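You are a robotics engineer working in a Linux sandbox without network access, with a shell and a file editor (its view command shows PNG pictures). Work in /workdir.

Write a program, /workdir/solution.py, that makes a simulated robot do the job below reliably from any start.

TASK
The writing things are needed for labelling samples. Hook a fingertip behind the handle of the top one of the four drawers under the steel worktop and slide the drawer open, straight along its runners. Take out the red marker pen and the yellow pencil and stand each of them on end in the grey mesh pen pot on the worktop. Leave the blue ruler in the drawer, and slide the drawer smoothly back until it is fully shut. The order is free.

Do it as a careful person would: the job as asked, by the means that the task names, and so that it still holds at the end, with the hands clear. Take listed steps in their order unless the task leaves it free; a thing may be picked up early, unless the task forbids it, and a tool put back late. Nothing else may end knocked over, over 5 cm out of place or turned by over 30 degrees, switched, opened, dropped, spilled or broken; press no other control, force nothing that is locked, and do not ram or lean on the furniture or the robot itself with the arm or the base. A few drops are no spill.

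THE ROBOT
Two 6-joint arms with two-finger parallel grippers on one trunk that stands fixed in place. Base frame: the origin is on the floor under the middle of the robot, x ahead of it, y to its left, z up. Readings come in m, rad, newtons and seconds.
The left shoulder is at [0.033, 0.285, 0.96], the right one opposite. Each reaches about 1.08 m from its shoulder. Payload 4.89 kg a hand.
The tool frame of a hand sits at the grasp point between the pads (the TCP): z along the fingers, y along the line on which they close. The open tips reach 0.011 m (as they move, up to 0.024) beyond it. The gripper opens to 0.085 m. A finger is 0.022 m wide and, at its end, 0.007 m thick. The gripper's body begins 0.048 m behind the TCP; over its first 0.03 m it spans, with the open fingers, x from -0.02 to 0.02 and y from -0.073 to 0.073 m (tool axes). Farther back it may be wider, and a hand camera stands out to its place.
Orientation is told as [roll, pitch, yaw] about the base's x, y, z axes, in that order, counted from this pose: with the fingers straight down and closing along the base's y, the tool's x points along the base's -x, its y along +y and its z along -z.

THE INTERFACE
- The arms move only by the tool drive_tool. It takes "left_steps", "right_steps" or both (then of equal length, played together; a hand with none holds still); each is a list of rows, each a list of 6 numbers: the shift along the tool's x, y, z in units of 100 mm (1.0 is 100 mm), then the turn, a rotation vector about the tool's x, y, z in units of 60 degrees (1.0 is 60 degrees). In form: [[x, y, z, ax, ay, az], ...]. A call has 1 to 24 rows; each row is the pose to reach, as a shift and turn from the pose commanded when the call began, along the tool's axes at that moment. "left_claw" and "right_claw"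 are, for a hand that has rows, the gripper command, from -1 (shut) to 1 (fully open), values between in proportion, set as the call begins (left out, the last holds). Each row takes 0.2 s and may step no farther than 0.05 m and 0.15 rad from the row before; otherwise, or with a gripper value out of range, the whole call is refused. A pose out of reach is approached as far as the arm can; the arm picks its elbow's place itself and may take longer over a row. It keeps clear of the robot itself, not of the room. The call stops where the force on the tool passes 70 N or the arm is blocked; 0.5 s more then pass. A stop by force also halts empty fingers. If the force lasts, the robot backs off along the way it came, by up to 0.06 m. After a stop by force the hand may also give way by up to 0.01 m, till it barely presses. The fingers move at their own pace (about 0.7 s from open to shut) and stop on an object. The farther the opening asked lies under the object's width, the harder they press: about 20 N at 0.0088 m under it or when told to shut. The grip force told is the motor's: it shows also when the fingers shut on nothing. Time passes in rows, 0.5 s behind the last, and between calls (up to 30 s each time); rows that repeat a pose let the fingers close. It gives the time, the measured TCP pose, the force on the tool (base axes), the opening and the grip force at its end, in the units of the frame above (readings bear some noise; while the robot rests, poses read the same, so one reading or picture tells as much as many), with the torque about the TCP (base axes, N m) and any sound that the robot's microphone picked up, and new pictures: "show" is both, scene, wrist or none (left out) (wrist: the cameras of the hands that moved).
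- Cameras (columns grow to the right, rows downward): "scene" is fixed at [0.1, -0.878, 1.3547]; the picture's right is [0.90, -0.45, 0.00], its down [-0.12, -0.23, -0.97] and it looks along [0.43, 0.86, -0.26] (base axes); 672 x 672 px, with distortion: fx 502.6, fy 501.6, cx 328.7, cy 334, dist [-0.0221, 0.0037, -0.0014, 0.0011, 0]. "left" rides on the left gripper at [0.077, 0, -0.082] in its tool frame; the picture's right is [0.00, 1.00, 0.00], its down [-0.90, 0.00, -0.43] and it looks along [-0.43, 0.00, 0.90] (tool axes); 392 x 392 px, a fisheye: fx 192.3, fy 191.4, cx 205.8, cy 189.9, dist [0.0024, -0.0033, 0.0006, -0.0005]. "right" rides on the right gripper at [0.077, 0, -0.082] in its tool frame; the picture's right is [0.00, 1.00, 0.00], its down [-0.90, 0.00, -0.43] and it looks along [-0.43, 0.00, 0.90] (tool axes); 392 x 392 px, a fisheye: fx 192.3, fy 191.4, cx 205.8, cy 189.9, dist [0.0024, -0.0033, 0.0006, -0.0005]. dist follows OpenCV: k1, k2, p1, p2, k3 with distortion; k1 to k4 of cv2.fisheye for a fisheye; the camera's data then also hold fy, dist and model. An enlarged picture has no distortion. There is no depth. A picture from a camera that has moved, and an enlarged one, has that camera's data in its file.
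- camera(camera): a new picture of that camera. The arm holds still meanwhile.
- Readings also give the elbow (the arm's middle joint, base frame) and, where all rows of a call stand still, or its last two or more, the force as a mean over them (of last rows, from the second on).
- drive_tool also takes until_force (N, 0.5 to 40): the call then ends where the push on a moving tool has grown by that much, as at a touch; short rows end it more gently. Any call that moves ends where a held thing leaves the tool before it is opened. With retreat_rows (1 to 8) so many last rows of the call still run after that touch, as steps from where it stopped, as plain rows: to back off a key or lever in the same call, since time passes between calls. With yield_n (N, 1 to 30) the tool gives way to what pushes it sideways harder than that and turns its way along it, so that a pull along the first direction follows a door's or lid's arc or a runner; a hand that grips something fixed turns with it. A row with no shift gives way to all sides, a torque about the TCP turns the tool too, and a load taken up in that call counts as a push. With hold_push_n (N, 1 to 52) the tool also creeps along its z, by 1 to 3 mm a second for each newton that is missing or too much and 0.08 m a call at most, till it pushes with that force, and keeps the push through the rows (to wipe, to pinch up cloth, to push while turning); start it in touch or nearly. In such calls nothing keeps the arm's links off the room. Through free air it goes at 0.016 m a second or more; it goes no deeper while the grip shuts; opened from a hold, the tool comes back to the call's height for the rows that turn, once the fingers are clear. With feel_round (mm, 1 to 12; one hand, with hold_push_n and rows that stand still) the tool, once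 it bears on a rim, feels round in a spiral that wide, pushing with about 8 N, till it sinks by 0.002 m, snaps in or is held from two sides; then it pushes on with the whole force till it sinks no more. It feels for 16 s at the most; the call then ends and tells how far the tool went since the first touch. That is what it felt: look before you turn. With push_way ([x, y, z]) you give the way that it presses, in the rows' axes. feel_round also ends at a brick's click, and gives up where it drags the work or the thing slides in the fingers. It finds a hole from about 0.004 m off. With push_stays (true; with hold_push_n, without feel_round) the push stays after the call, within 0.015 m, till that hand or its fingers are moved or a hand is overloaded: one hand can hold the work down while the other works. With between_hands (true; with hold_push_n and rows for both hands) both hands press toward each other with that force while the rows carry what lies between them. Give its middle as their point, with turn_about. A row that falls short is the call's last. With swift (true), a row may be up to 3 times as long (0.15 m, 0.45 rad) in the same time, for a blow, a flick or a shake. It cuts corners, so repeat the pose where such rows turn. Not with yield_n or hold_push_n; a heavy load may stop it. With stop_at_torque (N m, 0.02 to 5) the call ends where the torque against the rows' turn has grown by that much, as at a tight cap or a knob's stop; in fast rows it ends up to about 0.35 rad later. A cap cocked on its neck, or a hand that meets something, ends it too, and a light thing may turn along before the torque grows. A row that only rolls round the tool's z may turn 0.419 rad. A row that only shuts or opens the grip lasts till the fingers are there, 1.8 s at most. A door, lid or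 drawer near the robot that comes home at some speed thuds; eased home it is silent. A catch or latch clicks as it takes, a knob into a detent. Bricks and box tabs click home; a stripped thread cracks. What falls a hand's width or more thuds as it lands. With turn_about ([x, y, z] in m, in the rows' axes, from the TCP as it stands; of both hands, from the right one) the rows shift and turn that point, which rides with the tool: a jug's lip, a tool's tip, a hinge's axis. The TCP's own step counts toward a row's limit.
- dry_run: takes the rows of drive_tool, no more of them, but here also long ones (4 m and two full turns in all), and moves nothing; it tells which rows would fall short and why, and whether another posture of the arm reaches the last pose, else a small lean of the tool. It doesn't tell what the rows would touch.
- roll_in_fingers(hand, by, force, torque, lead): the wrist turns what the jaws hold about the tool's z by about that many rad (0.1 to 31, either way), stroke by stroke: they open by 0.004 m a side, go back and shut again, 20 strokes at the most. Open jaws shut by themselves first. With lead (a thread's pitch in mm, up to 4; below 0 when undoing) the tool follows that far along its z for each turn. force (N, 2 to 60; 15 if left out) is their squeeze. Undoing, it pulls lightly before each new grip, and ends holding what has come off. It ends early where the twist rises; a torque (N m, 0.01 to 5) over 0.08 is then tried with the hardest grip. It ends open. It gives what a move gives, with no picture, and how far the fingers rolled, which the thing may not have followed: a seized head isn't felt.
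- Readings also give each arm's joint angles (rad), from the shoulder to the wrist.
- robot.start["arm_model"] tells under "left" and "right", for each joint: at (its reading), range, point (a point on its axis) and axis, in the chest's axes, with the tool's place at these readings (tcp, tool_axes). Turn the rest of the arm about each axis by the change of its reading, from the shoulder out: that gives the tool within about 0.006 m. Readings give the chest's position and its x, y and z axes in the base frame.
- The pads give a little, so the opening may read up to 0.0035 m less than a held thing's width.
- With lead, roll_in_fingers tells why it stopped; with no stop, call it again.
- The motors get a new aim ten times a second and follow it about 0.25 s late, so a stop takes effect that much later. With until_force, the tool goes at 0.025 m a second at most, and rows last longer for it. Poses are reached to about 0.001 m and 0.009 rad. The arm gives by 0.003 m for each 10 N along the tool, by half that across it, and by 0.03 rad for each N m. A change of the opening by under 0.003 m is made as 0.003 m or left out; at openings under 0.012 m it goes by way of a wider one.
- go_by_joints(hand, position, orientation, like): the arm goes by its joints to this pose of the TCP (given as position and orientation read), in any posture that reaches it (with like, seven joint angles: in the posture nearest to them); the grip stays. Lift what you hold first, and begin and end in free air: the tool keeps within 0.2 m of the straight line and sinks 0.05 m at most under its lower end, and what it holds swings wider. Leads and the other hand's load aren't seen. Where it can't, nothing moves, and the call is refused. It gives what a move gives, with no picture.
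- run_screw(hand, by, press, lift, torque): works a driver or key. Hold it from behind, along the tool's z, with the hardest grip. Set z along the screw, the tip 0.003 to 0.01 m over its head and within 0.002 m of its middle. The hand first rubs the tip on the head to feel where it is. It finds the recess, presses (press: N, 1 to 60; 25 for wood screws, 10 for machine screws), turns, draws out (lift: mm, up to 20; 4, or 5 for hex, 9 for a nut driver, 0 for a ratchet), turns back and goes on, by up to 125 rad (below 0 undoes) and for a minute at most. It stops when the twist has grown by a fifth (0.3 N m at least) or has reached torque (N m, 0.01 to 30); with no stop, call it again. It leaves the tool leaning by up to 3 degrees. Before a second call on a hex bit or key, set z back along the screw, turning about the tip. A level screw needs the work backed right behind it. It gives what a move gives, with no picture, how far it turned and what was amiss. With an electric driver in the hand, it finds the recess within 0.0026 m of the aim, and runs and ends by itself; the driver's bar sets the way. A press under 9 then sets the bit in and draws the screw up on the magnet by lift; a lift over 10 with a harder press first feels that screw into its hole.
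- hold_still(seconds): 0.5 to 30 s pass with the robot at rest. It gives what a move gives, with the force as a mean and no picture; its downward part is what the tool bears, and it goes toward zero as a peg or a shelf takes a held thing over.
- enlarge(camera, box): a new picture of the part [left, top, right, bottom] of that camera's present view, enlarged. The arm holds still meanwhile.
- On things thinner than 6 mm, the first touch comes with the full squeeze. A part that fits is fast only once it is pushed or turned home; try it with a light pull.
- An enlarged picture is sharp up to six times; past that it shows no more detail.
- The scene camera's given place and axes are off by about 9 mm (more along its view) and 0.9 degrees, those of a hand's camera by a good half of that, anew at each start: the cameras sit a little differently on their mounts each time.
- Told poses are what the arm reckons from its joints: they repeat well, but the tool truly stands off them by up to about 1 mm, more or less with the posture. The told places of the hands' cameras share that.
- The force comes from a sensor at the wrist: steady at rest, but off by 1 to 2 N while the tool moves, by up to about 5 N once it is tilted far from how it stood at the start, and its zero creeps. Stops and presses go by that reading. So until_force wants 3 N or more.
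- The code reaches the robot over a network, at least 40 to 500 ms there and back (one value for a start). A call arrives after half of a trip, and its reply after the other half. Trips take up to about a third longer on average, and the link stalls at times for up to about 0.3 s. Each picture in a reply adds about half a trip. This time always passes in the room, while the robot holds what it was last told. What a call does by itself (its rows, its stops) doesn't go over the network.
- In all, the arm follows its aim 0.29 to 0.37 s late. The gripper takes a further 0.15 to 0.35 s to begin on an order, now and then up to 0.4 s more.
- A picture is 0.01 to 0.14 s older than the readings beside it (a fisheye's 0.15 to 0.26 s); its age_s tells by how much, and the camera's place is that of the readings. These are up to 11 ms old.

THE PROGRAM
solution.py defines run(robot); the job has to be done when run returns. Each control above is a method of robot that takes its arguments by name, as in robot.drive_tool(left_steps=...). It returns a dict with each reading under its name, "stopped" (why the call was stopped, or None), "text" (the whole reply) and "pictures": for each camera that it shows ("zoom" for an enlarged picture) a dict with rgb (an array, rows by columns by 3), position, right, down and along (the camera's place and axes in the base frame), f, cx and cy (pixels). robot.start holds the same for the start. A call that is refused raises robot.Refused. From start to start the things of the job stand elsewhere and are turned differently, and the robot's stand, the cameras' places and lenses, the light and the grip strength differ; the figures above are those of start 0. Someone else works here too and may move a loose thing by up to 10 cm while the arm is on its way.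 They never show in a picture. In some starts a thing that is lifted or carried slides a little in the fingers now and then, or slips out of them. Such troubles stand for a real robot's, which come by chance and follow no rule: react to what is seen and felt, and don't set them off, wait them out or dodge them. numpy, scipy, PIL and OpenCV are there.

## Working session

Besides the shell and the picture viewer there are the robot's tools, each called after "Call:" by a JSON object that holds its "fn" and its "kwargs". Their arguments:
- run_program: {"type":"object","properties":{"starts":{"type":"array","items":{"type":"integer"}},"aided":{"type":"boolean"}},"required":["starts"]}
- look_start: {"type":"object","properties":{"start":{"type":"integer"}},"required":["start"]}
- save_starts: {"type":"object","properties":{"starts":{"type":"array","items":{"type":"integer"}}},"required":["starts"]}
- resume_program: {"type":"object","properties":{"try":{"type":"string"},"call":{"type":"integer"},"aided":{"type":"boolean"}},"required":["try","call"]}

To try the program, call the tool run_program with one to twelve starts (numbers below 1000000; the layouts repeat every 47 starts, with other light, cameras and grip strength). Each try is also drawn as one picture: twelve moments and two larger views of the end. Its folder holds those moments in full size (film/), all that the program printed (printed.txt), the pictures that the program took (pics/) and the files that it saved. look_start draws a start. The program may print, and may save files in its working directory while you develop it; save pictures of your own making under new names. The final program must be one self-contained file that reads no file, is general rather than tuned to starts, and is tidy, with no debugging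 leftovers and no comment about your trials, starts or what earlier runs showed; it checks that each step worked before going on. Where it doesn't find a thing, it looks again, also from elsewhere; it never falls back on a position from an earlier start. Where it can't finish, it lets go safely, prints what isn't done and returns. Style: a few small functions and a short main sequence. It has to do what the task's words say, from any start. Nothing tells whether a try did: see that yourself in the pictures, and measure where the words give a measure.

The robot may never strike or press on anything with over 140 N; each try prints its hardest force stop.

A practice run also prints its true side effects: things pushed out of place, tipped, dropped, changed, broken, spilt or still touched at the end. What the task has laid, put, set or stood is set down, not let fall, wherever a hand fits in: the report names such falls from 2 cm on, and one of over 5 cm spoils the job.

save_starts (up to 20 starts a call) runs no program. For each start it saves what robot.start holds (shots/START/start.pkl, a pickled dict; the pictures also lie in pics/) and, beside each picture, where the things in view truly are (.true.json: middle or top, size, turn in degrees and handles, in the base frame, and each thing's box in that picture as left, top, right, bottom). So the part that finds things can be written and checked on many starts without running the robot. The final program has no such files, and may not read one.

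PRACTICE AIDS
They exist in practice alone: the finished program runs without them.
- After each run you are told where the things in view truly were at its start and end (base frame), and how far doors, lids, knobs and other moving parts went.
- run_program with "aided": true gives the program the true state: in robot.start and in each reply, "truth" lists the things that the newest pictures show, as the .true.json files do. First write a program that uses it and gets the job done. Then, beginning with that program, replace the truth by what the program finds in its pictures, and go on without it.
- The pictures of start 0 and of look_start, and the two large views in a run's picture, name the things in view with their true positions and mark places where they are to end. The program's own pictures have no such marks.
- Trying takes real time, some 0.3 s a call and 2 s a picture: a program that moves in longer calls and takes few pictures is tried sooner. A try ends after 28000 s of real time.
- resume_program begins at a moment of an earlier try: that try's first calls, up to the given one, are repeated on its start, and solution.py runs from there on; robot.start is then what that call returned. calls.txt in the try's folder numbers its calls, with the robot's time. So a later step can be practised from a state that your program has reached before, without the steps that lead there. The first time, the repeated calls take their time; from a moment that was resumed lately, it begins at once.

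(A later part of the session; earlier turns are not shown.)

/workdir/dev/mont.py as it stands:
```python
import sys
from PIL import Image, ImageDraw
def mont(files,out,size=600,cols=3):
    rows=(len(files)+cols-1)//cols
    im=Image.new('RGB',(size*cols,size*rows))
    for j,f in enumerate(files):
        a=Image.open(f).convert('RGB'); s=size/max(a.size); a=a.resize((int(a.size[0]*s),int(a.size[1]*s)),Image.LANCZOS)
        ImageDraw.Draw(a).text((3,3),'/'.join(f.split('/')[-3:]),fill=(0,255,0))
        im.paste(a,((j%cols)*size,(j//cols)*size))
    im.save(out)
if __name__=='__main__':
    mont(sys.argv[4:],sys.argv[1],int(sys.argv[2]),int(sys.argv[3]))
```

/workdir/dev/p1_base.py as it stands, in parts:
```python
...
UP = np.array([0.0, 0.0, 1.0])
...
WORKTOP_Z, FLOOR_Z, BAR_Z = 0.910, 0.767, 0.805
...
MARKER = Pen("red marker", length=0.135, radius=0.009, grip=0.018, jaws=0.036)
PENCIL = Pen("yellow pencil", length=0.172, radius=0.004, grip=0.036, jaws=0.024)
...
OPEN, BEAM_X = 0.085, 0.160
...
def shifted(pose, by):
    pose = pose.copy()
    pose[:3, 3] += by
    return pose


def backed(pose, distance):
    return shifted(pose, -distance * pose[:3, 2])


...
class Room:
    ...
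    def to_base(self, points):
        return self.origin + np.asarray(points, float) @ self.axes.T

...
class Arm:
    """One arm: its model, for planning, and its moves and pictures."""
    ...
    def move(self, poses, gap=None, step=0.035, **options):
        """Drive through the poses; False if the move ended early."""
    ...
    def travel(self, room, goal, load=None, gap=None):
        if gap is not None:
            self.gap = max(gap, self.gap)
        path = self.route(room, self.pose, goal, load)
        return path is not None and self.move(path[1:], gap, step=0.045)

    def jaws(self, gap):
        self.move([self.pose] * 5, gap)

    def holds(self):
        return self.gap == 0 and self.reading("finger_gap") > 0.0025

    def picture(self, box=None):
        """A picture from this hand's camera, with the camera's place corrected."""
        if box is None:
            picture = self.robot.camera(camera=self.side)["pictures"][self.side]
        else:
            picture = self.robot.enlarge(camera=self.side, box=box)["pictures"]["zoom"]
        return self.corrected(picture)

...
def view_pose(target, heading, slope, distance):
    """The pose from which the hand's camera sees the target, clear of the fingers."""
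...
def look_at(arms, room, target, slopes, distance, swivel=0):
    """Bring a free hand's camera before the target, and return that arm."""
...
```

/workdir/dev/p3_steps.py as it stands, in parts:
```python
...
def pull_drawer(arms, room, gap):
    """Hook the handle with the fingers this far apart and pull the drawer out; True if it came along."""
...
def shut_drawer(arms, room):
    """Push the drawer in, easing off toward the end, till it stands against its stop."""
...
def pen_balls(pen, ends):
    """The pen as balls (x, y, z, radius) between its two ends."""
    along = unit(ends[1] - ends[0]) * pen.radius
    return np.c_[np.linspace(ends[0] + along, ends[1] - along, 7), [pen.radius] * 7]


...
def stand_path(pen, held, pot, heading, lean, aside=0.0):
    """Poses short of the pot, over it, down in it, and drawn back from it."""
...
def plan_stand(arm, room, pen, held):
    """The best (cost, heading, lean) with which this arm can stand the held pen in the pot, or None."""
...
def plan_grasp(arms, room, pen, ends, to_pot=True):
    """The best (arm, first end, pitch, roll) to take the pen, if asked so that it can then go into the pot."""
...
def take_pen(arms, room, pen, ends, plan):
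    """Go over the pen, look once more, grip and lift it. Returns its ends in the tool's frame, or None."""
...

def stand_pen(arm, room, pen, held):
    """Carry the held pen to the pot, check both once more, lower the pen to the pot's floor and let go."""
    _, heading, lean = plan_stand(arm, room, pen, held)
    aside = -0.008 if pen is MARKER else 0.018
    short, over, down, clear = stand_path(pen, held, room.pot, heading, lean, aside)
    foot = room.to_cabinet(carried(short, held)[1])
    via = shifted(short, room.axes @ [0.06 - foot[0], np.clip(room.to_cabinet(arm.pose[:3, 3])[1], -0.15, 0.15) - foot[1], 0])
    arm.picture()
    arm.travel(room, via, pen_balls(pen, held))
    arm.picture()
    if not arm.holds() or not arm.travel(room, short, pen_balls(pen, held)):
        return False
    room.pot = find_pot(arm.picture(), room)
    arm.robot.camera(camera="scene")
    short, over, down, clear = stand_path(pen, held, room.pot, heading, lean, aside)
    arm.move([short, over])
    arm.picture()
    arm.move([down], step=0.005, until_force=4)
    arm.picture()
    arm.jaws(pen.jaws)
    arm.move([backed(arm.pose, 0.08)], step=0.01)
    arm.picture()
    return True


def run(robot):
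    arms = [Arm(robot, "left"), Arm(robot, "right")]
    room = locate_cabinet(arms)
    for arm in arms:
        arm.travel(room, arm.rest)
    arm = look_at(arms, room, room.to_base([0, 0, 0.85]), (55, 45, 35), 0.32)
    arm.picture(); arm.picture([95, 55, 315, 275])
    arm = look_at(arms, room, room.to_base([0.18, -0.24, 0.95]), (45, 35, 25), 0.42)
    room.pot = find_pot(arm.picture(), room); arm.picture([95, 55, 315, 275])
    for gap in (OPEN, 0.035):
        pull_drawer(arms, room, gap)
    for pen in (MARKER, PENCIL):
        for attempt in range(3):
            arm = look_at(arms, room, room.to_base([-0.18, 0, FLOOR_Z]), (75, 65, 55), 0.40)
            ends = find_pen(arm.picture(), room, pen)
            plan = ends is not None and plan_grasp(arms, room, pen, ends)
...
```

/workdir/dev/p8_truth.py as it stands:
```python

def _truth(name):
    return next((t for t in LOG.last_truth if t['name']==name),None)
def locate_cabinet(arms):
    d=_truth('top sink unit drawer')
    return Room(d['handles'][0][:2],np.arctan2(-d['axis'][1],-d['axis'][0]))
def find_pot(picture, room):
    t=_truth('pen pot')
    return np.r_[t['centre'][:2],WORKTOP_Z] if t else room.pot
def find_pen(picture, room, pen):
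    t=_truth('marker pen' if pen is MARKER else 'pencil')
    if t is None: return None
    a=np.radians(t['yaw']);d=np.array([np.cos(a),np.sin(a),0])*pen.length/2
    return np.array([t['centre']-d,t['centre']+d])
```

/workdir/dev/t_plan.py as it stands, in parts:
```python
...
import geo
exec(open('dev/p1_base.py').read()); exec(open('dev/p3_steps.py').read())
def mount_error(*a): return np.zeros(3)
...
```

```bash
cd /workdir; cat runs/010_start0/log.txt; cd runs/010_start0/pics; python3 /workdir/dev/mont.py /tmp/m.png 392 5 005_left.png 006_zoom.png 009_left.png 010_zoom.png 023_right.png 026_right.png 034_right.png 037_right.png 039_right.png 042_right.png 045_right.png 048_right.png 052_right.png 055_right.png 063_right.png 067_right.png 069_right.png 072_right.png 075_right.png 081_right.png
```

```text
      # mount_error [] -> [0.0028, 0.0, -0.0031]
      # mount_error [] -> [0.0026, -0.0068, -0.0004]
      # locate_cabinet [] -> [[0.73, 0.164, 0.0], 0.0]
  1 drive_tool travel left n=14 t=4.0 p=[0.4401, 0.61, 1.33] F=[0.0, 0.0, 0.3] gap=0.0852
  2 drive_tool travel right n=16 t=8.0 p=[0.4402, -0.6101, 1.3304] F=[0.8, 0.0, -0.2] gap=0.0852
  3 drive_tool travel<look_at left n=18 t=12.4 p=[0.652, 0.164, 1.0735] F=[0.6, 0.0, 0.5] gap=0.0852
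  4 camera  [pen pot [1.041, -0.146, 0.959] yaw -99.0 tilt 0 z [0.91, 1.008]]
  5 enlarge 
  6 drive_tool travel<look_at left n=11 t=15.7 p=[0.7232, -0.0762, 1.2275] F=[0.5, -0.3, 0.5] gap=0.0852
  7 camera 
      # find_pot [] -> [1.041, -0.146, 0.91]
  8 enlarge 
  9 drive_tool travel<take_turn<pull_drawer left n=24 t=21.7 p=[0.4397, 0.6098, 1.3303] F=[0.0, -0.6, 0.5] gap=0.0852
 10 drive_tool travel<pull_drawer right n=15 t=25.5 p=[0.5451, -0.2226, 1.0855] F=[0.1, -0.7, 0.6] gap=0.0852
 11 drive_tool travel<pull_drawer right n=15 t=29.3 p=[0.6505, 0.1636, 0.8402] F=[1.2, -0.8, 0.6] gap=0.0852
 12 drive_tool pull_drawer right n=2 t=30.5 p=[0.6902, 0.1642, 0.8023] F=[1.2, -0.6, 0.5] gap=0.0852
 13 drive_tool pull_drawer right n=8 t=33.0 p=[0.7117, 0.1639, 0.7799] F=[1.2, -0.9, 0.4] gap=0.0852
 14 drive_tool pull_drawer right n=24 t=38.6 p=[0.2549, 0.1642, 0.7903] F=[6.3, -0.4, 4.9] gap=0.0857
 15 drive_tool pull_drawer right n=8 t=41.0 p=[0.2158, 0.164, 0.9078] F=[0.7, 0.1, -1.0] gap=0.0852
      # pull_drawer [] -> True
      # pull_drawer [] -> False
 16 drive_tool travel<look_at right n=18 t=45.4 p=[0.5329, 0.1637, 1.0811] F=[-0.4, -0.3, -0.5] gap=0.0852
 17 camera  [marker pen [0.475, 0.049, 0.777] yaw 92.0 tilt 0 z [0.767, 0.786]] [pencil [0.698, 0.045, 0.771] yaw 58.0 tilt 0 z [0.767, 0.775]]
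      # find_pen ['red marker'] -> [[0.4774, -0.0185, 0.777], [0.4726, 0.1165, 0.777]]
      # plan_grasp ['red marker'] -> ['right', 0, 8, 0]
 18 drive_tool travel<take_pen right n=17 t=50.6 p=[0.4775, -0.0173, 0.8924] F=[0.7, 0.3, 0.0] gap=0.0360
 19 camera take_pen
      # find_pen ['red marker'] -> [[0.4774, -0.0185, 0.777], [0.4726, 0.1165, 0.777]]
 20 drive_tool take_pen right n=5 t=52.5 p=[0.4766, -0.0067, 0.8187] F=[-0.1, -0.7, -0.4] gap=0.0360
 21 drive_tool take_pen right n=15 t=56.4 p=[0.4765, -0.0023, 0.7919] F=[-0.4, 0.3, 0.7] gap=0.0360 STOP stopped in row 15 (right hand): the force on the tool changed by as much as was asked; the
 22 drive_tool take_pen right n=1 t=57.3 p=[0.4766, -0.0028, 0.7929] F=[-0.3, 0.2, -0.4] gap=0.0360
 23 drive_tool jaws<take_pen right n=5 t=59.5 p=[0.4767, -0.0028, 0.7932] F=[0.1, -0.4, 0.9] gap=0.0163
 24 drive_tool take_pen right n=12 t=62.7 p=[0.4773, -0.003, 0.9937] F=[0.9, 0.2, -0.8] gap=0.0163
      # take_pen ['red marker'] -> [[-0.0182, 0.0001, 0.0135], [0.1155, 0.0007, 0.0321]]
 25 camera stand_pen [marker pen [0.476, 0.048, 0.977] yaw 92.0 tilt 0 z [0.968, 0.986]]
 26 drive_tool travel<stand_pen right n=23 t=68.2 p=[0.8013, 0.0135, 1.1563] F=[1.2, -1.0, -1.2] gap=0.0163
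 27 camera stand_pen [marker pen [0.806, 0.017, 1.102] yaw -165.0 tilt 78 z [1.034, 1.17]]
 28 drive_tool travel<stand_pen right n=10 t=71.2 p=[1.0052, -0.1691, 1.1558] F=[2.0, -0.4, -0.8] gap=0.0163
 29 camera stand_pen [marker pen [1.01, -0.165, 1.102] yaw -165.0 tilt 78 z [1.034, 1.17]]
      # find_pot [] -> [1.041, -0.146, 0.91]
 30 camera stand_pen
 31 drive_tool stand_pen right n=3 t=72.9 p=[1.0428, -0.1572, 1.1456] F=[0.6, -0.3, -0.7] gap=0.0163
 32 camera stand_pen [marker pen [1.048, -0.154, 1.091] yaw -165.0 tilt 78 z [1.023, 1.159]]
 33 drive_tool stand_pen right n=23 t=78.4 p=[1.043, -0.1579, 1.0358] F=[1.6, -0.7, -0.5] gap=0.0163
 34 camera stand_pen [marker pen [1.048, -0.155, 0.982] yaw -165.0 tilt 78 z [0.914, 1.05]]
 35 drive_tool jaws<stand_pen right n=5 t=80.8 p=[1.043, -0.1579, 1.0356] F=[1.9, -0.8, -0.4] gap=0.0365
 36 drive_tool stand_pen right n=9 t=83.3 p=[0.9703, -0.1775, 1.0623] F=[2.2, -1.1, -0.5] gap=0.0367
 37 camera stand_pen [marker pen [1.053, -0.138, 0.978] yaw -133.0 tilt 71 z [0.911, 1.046]]
      # stand_pen ['red marker'] -> True
 38 drive_tool travel<look_at right n=19 t=88.7 p=[0.5354, 0.1629, 1.0815] F=[-0.2, -0.4, 0.4] gap=0.0852
 39 camera 
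      # find_pen ['yellow pencil'] -> [[0.6524, -0.0279, 0.771], [0.7436, 0.1179, 0.771]]
      # plan_grasp ['yellow pencil'] -> ['right', 0, 15, -4]
 40 drive_tool travel<take_pen right n=23 t=95.0 p=[0.6482, -0.022, 0.8909] F=[0.0, 0.0, -1.0] gap=0.0240
 41 camera take_pen
      # find_pen ['yellow pencil'] -> [[0.6524, -0.0279, 0.771], [0.7436, 0.1179, 0.771]]
 42 drive_tool take_pen right n=4 t=96.8 p=[0.6624, -0.0079, 0.819] F=[-0.2, -0.1, 0.4] gap=0.0240
 43 drive_tool take_pen right n=15 t=100.4 p=[0.6665, -0.0028, 0.7945] F=[0.5, -0.3, 0.6] gap=0.0240 STOP stopped in row 15 (right hand): the force on the tool changed by as much as was asked; the
 44 drive_tool take_pen right n=1 t=101.4 p=[0.6668, -0.0032, 0.7953] F=[0.2, -1.0, -0.5] gap=0.0240
 45 drive_tool jaws<take_pen right n=5 t=103.6 p=[0.6668, -0.0032, 0.7955] F=[0.6, -0.8, 0.3] gap=0.0067
 46 drive_tool take_pen right n=14 t=107.1 p=[0.6237, -0.0025, 1.0026] F=[0.2, -0.3, -1.0] gap=0.0067
      # take_pen ['yellow pencil'] -> [[-0.0342, -0.0002, 0.0162], [0.1318, -0.0006, 0.0611]]
 47 camera stand_pen [pencil [0.656, 0.045, 0.978] yaw 57.0 tilt 5 z [0.974, 0.982]]
 48 drive_tool travel<stand_pen right n=14 t=110.9 p=[0.7018, 0.0053, 1.0924] F=[0.3, -0.7, -0.8] gap=0.0067
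 49 drive_tool travel<stand_pen right n=14 t=114.5 p=[0.7803, 0.0121, 1.1817] F=[1.4, -0.5, -0.4] gap=0.0067
 50 camera stand_pen [pencil [0.798, 0.019, 1.122] yaw -175.0 tilt 85 z [1.036, 1.208]]
 51 drive_tool travel<stand_pen right n=10 t=117.4 p=[0.9835, -0.1428, 1.1816] F=[2.1, -0.9, -0.9] gap=0.0067
 52 camera stand_pen [pencil [1.001, -0.136, 1.122] yaw -179.0 tilt 85 z [1.036, 1.208]]
      # find_pot [] -> [1.041, -0.146, 0.91]
 53 camera stand_pen
 54 drive_tool stand_pen right n=3 t=119.2 p=[1.0215, -0.1324, 1.1709] F=[1.2, -0.5, -0.9] gap=0.0067
 55 camera stand_pen [pencil [1.04, -0.126, 1.111] yaw -175.0 tilt 85 z [1.025, 1.197]]
 56 drive_tool stand_pen right n=23 t=124.7 p=[1.0213, -0.1326, 1.062] F=[2.9, -1.1, -0.1] gap=0.0067
 57 camera stand_pen [pencil [1.039, -0.126, 1.002] yaw -174.0 tilt 85 z [0.916, 1.088]]
 58 drive_tool jaws<stand_pen right n=5 t=127.0 p=[1.0213, -0.1326, 1.0619] F=[2.5, -1.7, -0.1] gap=0.0240
 59 drive_tool stand_pen right n=8 t=129.4 p=[0.9493, -0.1526, 1.089] F=[2.5, -0.6, -1.2] gap=0.0240
 60 camera stand_pen [marker pen [1.053, -0.139, 0.978] yaw -135.0 tilt 70 z [0.911, 1.046]] [pencil [1.047, -0.13, 0.985] yaw -137.0 tilt 61 z [0.912, 1.059]]
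      # stand_pen ['yellow pencil'] -> True
 61 drive_tool travel<look_at right n=8 t=132.8 p=[0.9412, -0.1455, 1.1825] F=[0.9, -0.5, 0.3] gap=0.0852
 62 camera 
 63 drive_tool travel<shut_drawer right n=14 t=137.3 p=[0.5816, 0.0095, 1.0505] F=[0.3, -0.3, 0.1] gap=0.0000
 64 drive_tool travel<shut_drawer right n=14 t=140.9 p=[0.2218, 0.1648, 0.9183] F=[0.8, 0.1, 0.3] gap=0.0000
 65 drive_tool shut_drawer right n=6 t=142.9 p=[0.2571, 0.1646, 0.8099] F=[0.0, -0.1, 0.4] gap=0.0000
 66 drive_tool shut_drawer right n=24 t=148.4 p=[0.684, 0.164, 0.8033] F=[-4.9, -0.4, -0.6] gap=0.0000
 67 drive_tool shut_drawer right n=20 t=152.7 p=[0.7122, 0.1642, 0.8024] F=[-1.1, 0.1, -1.1] gap=0.0000 STOP stopped in row 18 (right hand): the force on the tool changed by as much as was asked; the !!heard click
 68 drive_tool shut_drawer right n=6 t=154.7 p=[0.5888, 0.1628, 0.9191] F=[0.7, -0.1, -0.2] gap=0.0000
      # shut_drawer [] -> True
 69 drive_tool travel left n=3 t=156.1 p=[0.4398, 0.6097, 1.3301] F=[0.1, -0.3, 0.5] gap=0.0852
 70 drive_tool travel right n=15 t=159.8 p=[0.5092, -0.2385, 1.1304] F=[0.0, 0.3, -0.3] gap=0.0000
 71 drive_tool travel right n=14 t=163.4 p=[0.4368, -0.6118, 1.3273] F=[0.3, -0.1, -0.3] gap=0.0000
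```

View /tmp/m.png

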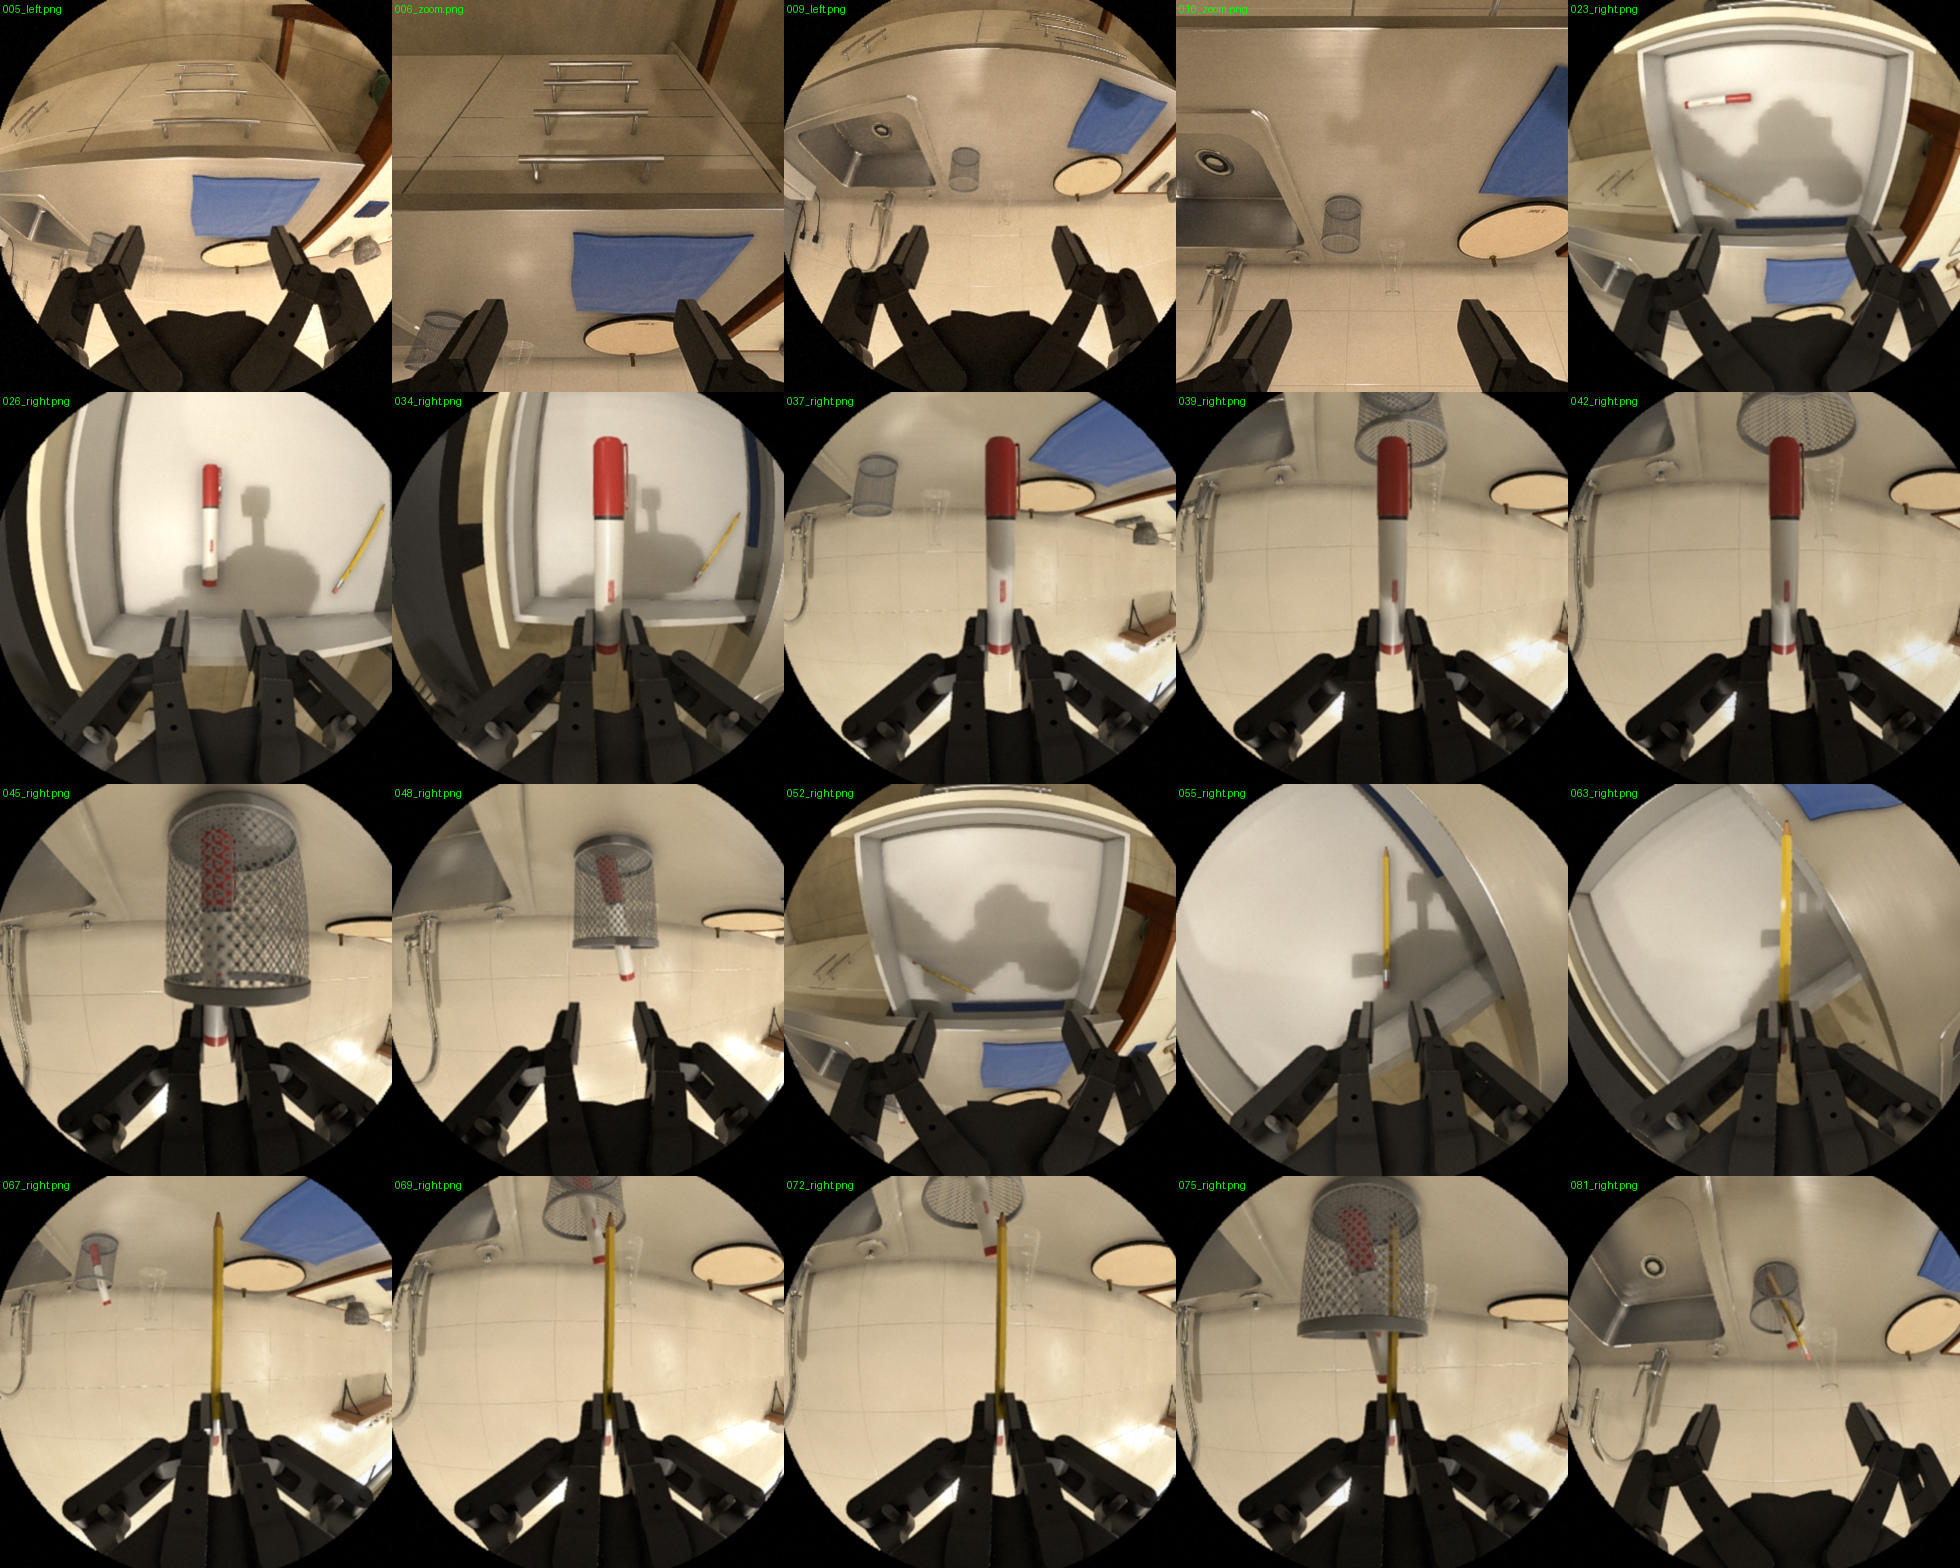

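View /workdir/runs/010_start0/film.png

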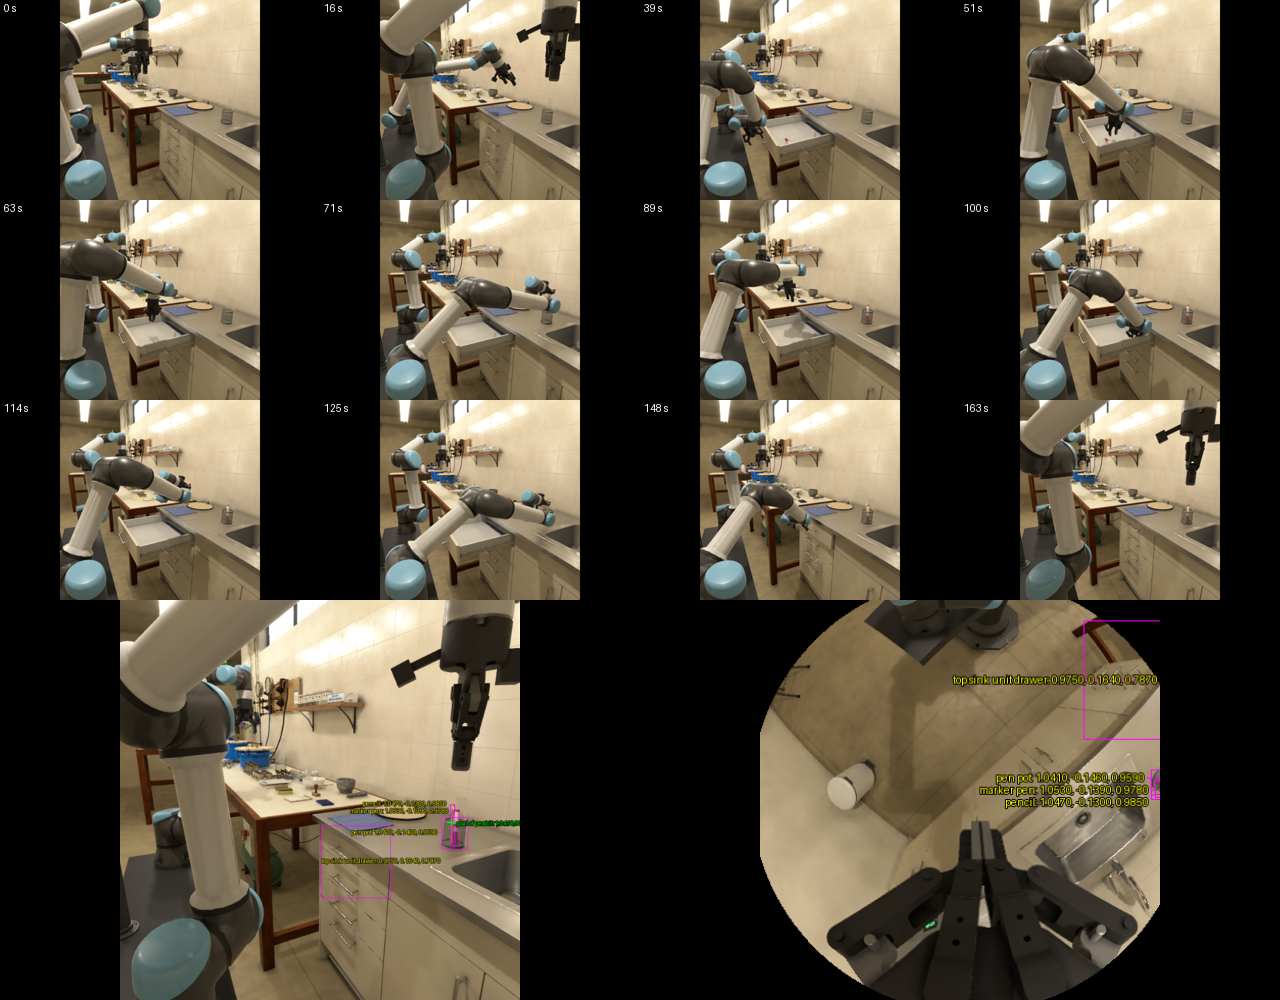

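```bash
cd /workdir; python3 - <<'E'
s=open('dev/p3_steps.py').read()
a=s.index('def stand_pen(')
s=s[:a]+'''def stand_pen(arm, room, pen, held):
    """Carry the held pen to the pot, check both once more, lower the pen to the pot's floor and let go."""
    _, heading, lean = plan_stand(arm, room, pen, held)
    aside = -0.008 if pen is MARKER else 0.018
    arm.picture()
    sight = view_pose(room.pot + 0.05 * UP + 0.08 * np.cross(UP, heading), heading, 45, 0.27)
    if not arm.travel(room, sight, pen_balls(pen, held)):
        print("no sight")
    room.pot = find_pot(arm.picture(), room)
    if not arm.holds():
        return False
    short, over, down, clear = stand_path(pen, held, room.pot, heading, lean, aside)
    if not arm.travel(room, short, pen_balls(pen, held)):
        return False
    room.pot = find_pot(arm.picture(), room)
    short, over, down, clear = stand_path(pen, held, room.pot, heading, lean, aside)
    arm.move([short, over])
    arm.picture()
    if not arm.holds():
        return False
    arm.move([shifted(down, -0.007 * UP)], step=0.005, until_force=3)
    arm.picture()
    arm.jaws(pen.jaws)
    arm.move([backed(arm.pose, 0.08)], step=0.01)
    arm.picture()
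    return True


def run(robot):
    arms = [Arm(robot, "left"), Arm(robot, "right")]
    room = locate_cabinet(arms)
    for arm in arms:
        arm.travel(room, arm.rest)
    arm = look_at(arms, room, room.to_base([0, 0, 0.85]), (55, 45, 35), 0.32)
    arm.picture(); arm.picture([95, 55, 315, 275])
    arm = look_at(arms, room, room.to_base([0.18, -0.24, 0.95]), (45, 35, 25), 0.42)
    room.pot = find_pot(arm.picture(), room); arm.picture([65, 25, 345, 305])
    for gap in (OPEN, 0.035):
        pull_drawer(arms, room, gap)
    for pen in (MARKER, PENCIL):
        for attempt in range(3):
            arm = look_at(arms, room, room.to_base([-0.18, 0, FLOOR_Z]), (75, 65, 55), 0.40)
            ends = find_pen(arm.picture(), room, pen)
            arm.picture([65, 25, 345, 305])
            plan = ends is not None and plan_grasp(arms, room, pen, ends)
            if not plan:
                print("no plan", pen.name)
                break
            held = take_pen(arms, room, pen, ends, plan)
            if held is not None and stand_pen(plan[0], room, pen, held):
                arm = look_at(arms, room, room.pot + 0.08 * UP, (45, 35, 25), 0.27)
                arm.picture()
                break
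            print("retry", pen.name)
    print("shut", shut_drawer(arms, room))
    arm = look_at(arms, room, room.to_base([0, 0, 0.85]), (55, 45, 35), 0.32)
    arm.picture()
    for arm in arms:
        arm.travel(room, arm.rest)

'''
open('dev/p3_steps.py','w').write(s)
E
cat dev/p1_base.py dev/p2_see.py dev/p3_steps.py dev/p8_truth.py dev/p9_log.py > solution.py
```

```text
(no output)
```

Call:
{"fn": "run_program", "kwargs": {"starts": [1,2,3,4,5,6,7,8,9,10,11,12], "aided": true}}

```text
start 1: the program ran to its end; ended at 193 s after 83 calls; force stops 0; side effects: none; picture: runs/011_start1/film.png
truly, at the start (base frame, m): top sink unit drawer middle [1.025, 0.114, 0.787], slid to 0.0 (shut 0.0, open 0.475); pen pot middle [0.88, -0.184, 0.959], turned 129.0 degrees
truly, at the end (base frame, m): top sink unit drawer middle [1.025, 0.114, 0.787], slid to -0.0 (shut 0.0, open 0.475); marker pen middle [0.893, -0.192, 0.979], turned -14.0 degrees; pen pot middle [0.88, -0.184, 0.959], turned 129.0 degrees; pencil middle [0.899, -0.178, 0.987], turned 159.0 degrees
truly, parts that move: top sink unit drawer slides from 0 (shut) to 475 (open) mm: 0 at the start, 0 to 461.7 on the way, -0 at the end; second sink unit drawer slides from 0 (shut) to 475 (open) mm: 0 at the start, 0 to 0 on the way, 0 at the end; third sink unit drawer slides from 0 (shut) to 475 (open) mm: 0 at the start, 0 to 0 on the way, 0 at the end
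shut True

start 2: the program ran to its end; ended at 148 s after 71 calls; force stops 0; side effects: none; picture: runs/011_start2/film.png
truly, at the start (base frame, m): top sink unit drawer middle [0.876, -0.714, 0.787], slid to 0.0 (shut 0.0, open 0.475); pen pot middle [0.744, -0.756, 0.959], turned -132.0 degrees
truly, at the end (base frame, m): top sink unit drawer middle [0.876, -0.714, 0.787], slid to -0.0 (shut 0.0, open 0.475); marker pen middle [0.756, -0.77, 0.98], turned 154.0 degrees; pen pot middle [0.744, -0.757, 0.959], turned -132.0 degrees; pencil middle [0.762, -0.76, 0.987], turned -36.0 degrees
truly, parts that move: top sink unit drawer slides from 0 (shut) to 475 (open) mm: 0 at the start, 0 to 462.4 on the way, -0 at the end; second sink unit drawer slides from 0 (shut) to 475 (open) mm: 0 at the start, 0 to 0 on the way, 0 at the end; third sink unit drawer slides from 0 (shut) to 475 (open) mm: 0 at the start, 0 to 0 on the way, 0 at the end
shut True

start 3: the program ran to its end; ended at 205 s after 84 calls; force stops 0; side effects: none; picture: runs/011_start3/film.png
truly, at the start (base frame, m): top sink unit drawer middle [1.125, 0.114, 0.787], slid to 0.0 (shut 0.0, open 0.475); pen pot middle [1.05, -0.163, 0.959], turned 86.0 degrees
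truly, at the end (base frame, m): top sink unit drawer middle [1.125, 0.114, 0.787], slid to -0.0 (shut 0.0, open 0.475); marker pen middle [1.064, -0.16, 0.979], turned 33.0 degrees; pen pot middle [1.05, -0.163, 0.959], turned 86.0 degrees; pencil middle [1.066, -0.138, 0.996], turned 17.0 degrees
truly, parts that move: top sink unit drawer slides from 0 (shut) to 475 (open) mm: 0 at the start, 0 to 461.4 on the way, -0 at the end; second sink unit drawer slides from 0 (shut) to 475 (open) mm: 0 at the start, 0 to 0 on the way, 0 at the end; third sink unit drawer slides from 0 (shut) to 475 (open) mm: 0 at the start, 0 to 0 on the way, 0 at the end
retry yellow pencil
shut True

start 4: the program ran to its end; ended at 196 s after 95 calls; force stops 0; side effects: none; picture: runs/011_start4/film.png
truly, at the start (base frame, m): top sink unit drawer middle [1.018, -0.149, 0.787], slid to 0.0 (shut 0.0, open 0.475); pen pot middle [0.721, -0.259, 0.959], turned 75.0 degrees
truly, at the end (base frame, m): top sink unit drawer middle [1.018, -0.149, 0.787], slid to -0.0 (shut 0.0, open 0.475); marker pen middle [0.729, -0.272, 0.979], turned -28.0 degrees; pen pot middle [0.722, -0.259, 0.959], turned 75.0 degrees; pencil middle [0.742, -0.26, 0.988], turned -42.0 degrees; tap spout middle [0.706, -0.779, 1.182], turned to 0.0 degrees (shut 0.0, open 60.0)
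truly, parts that move: top sink unit drawer slides from 0 (shut) to 475 (open) mm: 0 at the start, 0 to 461.5 on the way, -0 at the end; tap spout turns from 0 (shut) to 60 (open) degrees: 0 at the start, 0 to 0 on the way, 0 at the end; second sink unit drawer slides from 0 (shut) to 475 (open) mm: 0 at the start, 0 to 0 on the way, 0 at the end; third sink unit drawer slides from 0 (shut) to 475 (open) mm: 0 at the start, 0 to 0 on the way, 0 at the end
retry yellow pencil
retry yellow pencil
shut True

start 5: the program ran to its end; ended at 194 s after 78 calls; force stops 0; side effects: none; picture: runs/011_start5/film.png
truly, at the start (base frame, m): top sink unit drawer middle [0.975, 0.164, 0.787], slid to 0.0 (shut 0.0, open 0.475); pen pot middle [0.791, -0.099, 0.959], turned 105.0 degrees
truly, at the end (base frame, m): top sink unit drawer middle [0.975, 0.164, 0.787], slid to -0.0 (shut 0.0, open 0.475); marker pen middle [0.814, -0.183, 0.919], turned -8.0 degrees; pen pot middle [0.791, -0.099, 0.959], turned 105.0 degrees; pencil middle [0.794, -0.116, 0.986], turned -65.0 degrees
truly, parts that move: top sink unit drawer slides from 0 (shut) to 475 (open) mm: 0 at the start, 0 to 441.3 on the way, -0 at the end; second sink unit drawer slides from 0 (shut) to 475 (open) mm: 0 at the start, 0 to 0 on the way, 0 at the end; third sink unit drawer slides from 0 (shut) to 475 (open) mm: 0 at the start, 0 to 0 on the way, 0 at the end
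shut True

start 6: the program ran to its end; ended at 211 s after 85 calls; force stops 0; side effects: none; picture: runs/011_start6/film.png
truly, at the start (base frame, m): top sink unit drawer middle [1.088, -0.149, 0.787], slid to 0.0 (shut 0.0, open 0.475); pen pot middle [0.796, -0.321, 0.959], turned 36.0 degrees
truly, at the end (base frame, m): top sink unit drawer middle [1.088, -0.149, 0.787], slid to -0.0 (shut 0.0, open 0.475); marker pen middle [0.813, -0.323, 0.98], turned 19.0 degrees; pen pot middle [0.797, -0.321, 0.959], turned 36.0 degrees; pencil middle [0.813, -0.308, 1.0], turned -44.0 degrees; tap spout middle [0.777, -0.779, 1.182], turned to 0.0 degrees (shut 0.0, open 60.0)
truly, parts that move: top sink unit drawer slides from 0 (shut) to 475 (open) mm: 0 at the start, 0 to 461.9 on the way, -0 at the end; tap spout turns from 0 (shut) to 60 (open) degrees: 0 at the start, 0 to 0 on the way, 0 at the end; second sink unit drawer slides from 0 (shut) to 475 (open) mm: 0 at the start, 0 to 0 on the way, 0 at the end; third sink unit drawer slides from 0 (shut) to 475 (open) mm: 0 at the start, 0 to 0 on the way, 0 at the end
retry yellow pencil
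shut True

start 7: the program ran to its end; ended at 180 s after 77 calls; force stops 0; side effects: none; picture: runs/011_start7/film.png
truly, at the start (base frame, m): top sink unit drawer middle [0.975, 0.064, 0.787], slid to 0.0 (shut 0.0, open 0.475); pen pot middle [0.956, -0.228, 0.959], turned 130.0 degrees
truly, at the end (base frame, m): top sink unit drawer middle [0.975, 0.064, 0.787], slid to -0.0 (shut 0.0, open 0.475); marker pen middle [0.972, -0.227, 0.979], turned -157.0 degrees; pen pot middle [0.956, -0.228, 0.959], turned 130.0 degrees; pencil middle [0.968, -0.215, 0.986], turned -164.0 degrees
truly, parts that move: top sink unit drawer slides from 0 (shut) to 475 (open) mm: 0 at the start, 0 to 442.2 on the way, -0 at the end; second sink unit drawer slides from 0 (shut) to 475 (open) mm: 0 at the start, 0 to 0 on the way, 0 at the end; third sink unit drawer slides from 0 (shut) to 475 (open) mm: 0 at the start, 0 to 0 on the way, 0 at the end; tap spout turns from 0 (shut) to 60 (open) degrees: 0 at the start, 0 to 0 on the way, 0 at the end
shut True

start 8: the program ran to its end; ended at 213 s after 89 calls; force stops 0; side effects: none; picture: runs/011_start8/film.png
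truly, at the start (base frame, m): top sink unit drawer middle [0.975, -0.036, 0.787], slid to 0.0 (shut 0.0, open 0.475); pen pot middle [0.994, -0.141, 0.959], turned -60.0 degrees
truly, at the end (base frame, m): top sink unit drawer middle [0.975, -0.036, 0.787], slid to -0.0 (shut 0.0, open 0.475); marker pen middle [1.01, -0.143, 0.979], turned -162.0 degrees; pen pot middle [0.994, -0.141, 0.959], turned -60.0 degrees; pencil middle [1.007, -0.13, 0.985], turned -167.0 degrees
truly, parts that move: top sink unit drawer slides from 0 (shut) to 475 (open) mm: 0 at the start, 0 to 443.2 on the way, -0 at the end; second sink unit drawer slides from 0 (shut) to 475 (open) mm: 0 at the start, 0 to 0 on the way, 0 at the end; third sink unit drawer slides from 0 (shut) to 475 (open) mm: 0 at the start, 0 to 0 on the way, 0 at the end
retry red marker
shut True

start 9: the program ran to its end; ended at 209 s after 81 calls; force stops 0; side effects: none; picture: runs/011_start9/film.png
truly, at the start (base frame, m): top sink unit drawer middle [1.175, 0.114, 0.787], slid to 0.0 (shut 0.0, open 0.475); pen pot middle [0.965, -0.145, 0.959], turned 14.0 degrees
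truly, at the end (base frame, m): top sink unit drawer middle [1.175, 0.114, 0.787], slid to -0.0 (shut 0.0, open 0.475); marker pen middle [0.979, -0.142, 0.979], turned -150.0 degrees; pen pot middle [0.965, -0.145, 0.959], turned 14.0 degrees; pencil middle [0.976, -0.127, 0.987], turned -166.0 degrees
truly, parts that move: top sink unit drawer slides from 0 (shut) to 475 (open) mm: 0 at the start, 0 to 461.5 on the way, -0 at the end; second sink unit drawer slides from 0 (shut) to 475 (open) mm: 0 at the start, 0 to 0 on the way, 0 at the end; third sink unit drawer slides from 0 (shut) to 475 (open) mm: 0 at the start, 0 to 0 on the way, 0 at the end
shut True

start 10: the program ran to its end; ended at 225 s after 87 calls; force stops 0; side effects: none; picture: runs/011_start10/film.png
truly, at the start (base frame, m): top sink unit drawer middle [0.925, 0.114, 0.787], slid to 0.0 (shut 0.0, open 0.475); pen pot middle [0.944, -0.025, 0.959], turned -110.0 degrees
truly, at the end (base frame, m): top sink unit drawer middle [0.925, 0.114, 0.787], slid to -0.0 (shut 0.0, open 0.475); marker pen middle [0.953, -0.039, 0.98], turned -26.0 degrees; pen pot middle [0.944, -0.025, 0.959], turned -110.0 degrees; pencil middle [0.961, -0.027, 0.985], turned 150.0 degrees
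truly, parts that move: top sink unit drawer slides from 0 (shut) to 475 (open) mm: 0 at the start, 0 to 450.8 on the way, -0 at the end; second sink unit drawer slides from 0 (shut) to 475 (open) mm: 0 at the start, 0 to 0 on the way, 0 at the end; third sink unit drawer slides from 0 (shut) to 475 (open) mm: 0 at the start, 0 to 0 on the way, 0 at the end
shut True

start 11: the program ran to its end; ended at 96 s after 39 calls; force stops 0; side effects: none; picture: runs/011_start11/film.png
truly, at the start (base frame, m): top sink unit drawer middle [0.825, -0.086, 0.787], slid to 0.0 (shut 0.0, open 0.475); pen pot middle [0.931, -0.244, 0.959], turned 99.0 degrees
truly, at the end (base frame, m): top sink unit drawer middle [0.825, -0.086, 0.787], slid to -0.0 (shut 0.0, open 0.475); marker pen middle [0.737, -0.282, 0.777], turned 2.0 degrees; pen pot middle [0.931, -0.244, 0.959], turned 99.0 degrees; pencil middle [0.873, 0.117, 0.771], turned -164.0 degrees
truly, parts that move: top sink unit drawer slides from 0 (shut) to 475 (open) mm: 0 at the start, 0 to 351.4 on the way, -0 at the end; second sink unit drawer slides from 0 (shut) to 475 (open) mm: 0 at the start, 0 to 0 on the way, 0 at the end; third sink unit drawer slides from 0 (shut) to 475 (open) mm: 0 at the start, 0 to 0 on the way, 0 at the end
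no plan red marker
no plan yellow pencil
shut True

start 12: the program ran to its end; ended at 121 s after 52 calls; force stops 0; side effects: none; picture: runs/011_start12/film.png
truly, at the start (base frame, m): top sink unit drawer middle [1.025, 0.014, 0.787], slid to 0.0 (shut 0.0, open 0.475); pen pot middle [1.068, -0.151, 0.959], turned 166.0 degrees
truly, at the end (base frame, m): top sink unit drawer middle [1.025, 0.014, 0.787], slid to -0.0 (shut 0.0, open 0.475); marker pen middle [1.084, -0.149, 0.98], turned 30.0 degrees; pen pot middle [1.068, -0.151, 0.959], turned 166.0 degrees; pencil middle [1.074, 0.202, 0.771], turned -9.0 degrees
truly, parts that move: top sink unit drawer slides from 0 (shut) to 475 (open) mm: 0 at the start, 0 to 461.4 on the way, -0 at the end; second sink unit drawer slides from 0 (shut) to 475 (open) mm: 0 at the start, 0 to 0 on the way, 0 at the end; third sink unit drawer slides from 0 (shut) to 475 (open) mm: 0 at the start, 0 to 0 on the way, 0 at the end
no plan yellow pencil
shut True
```

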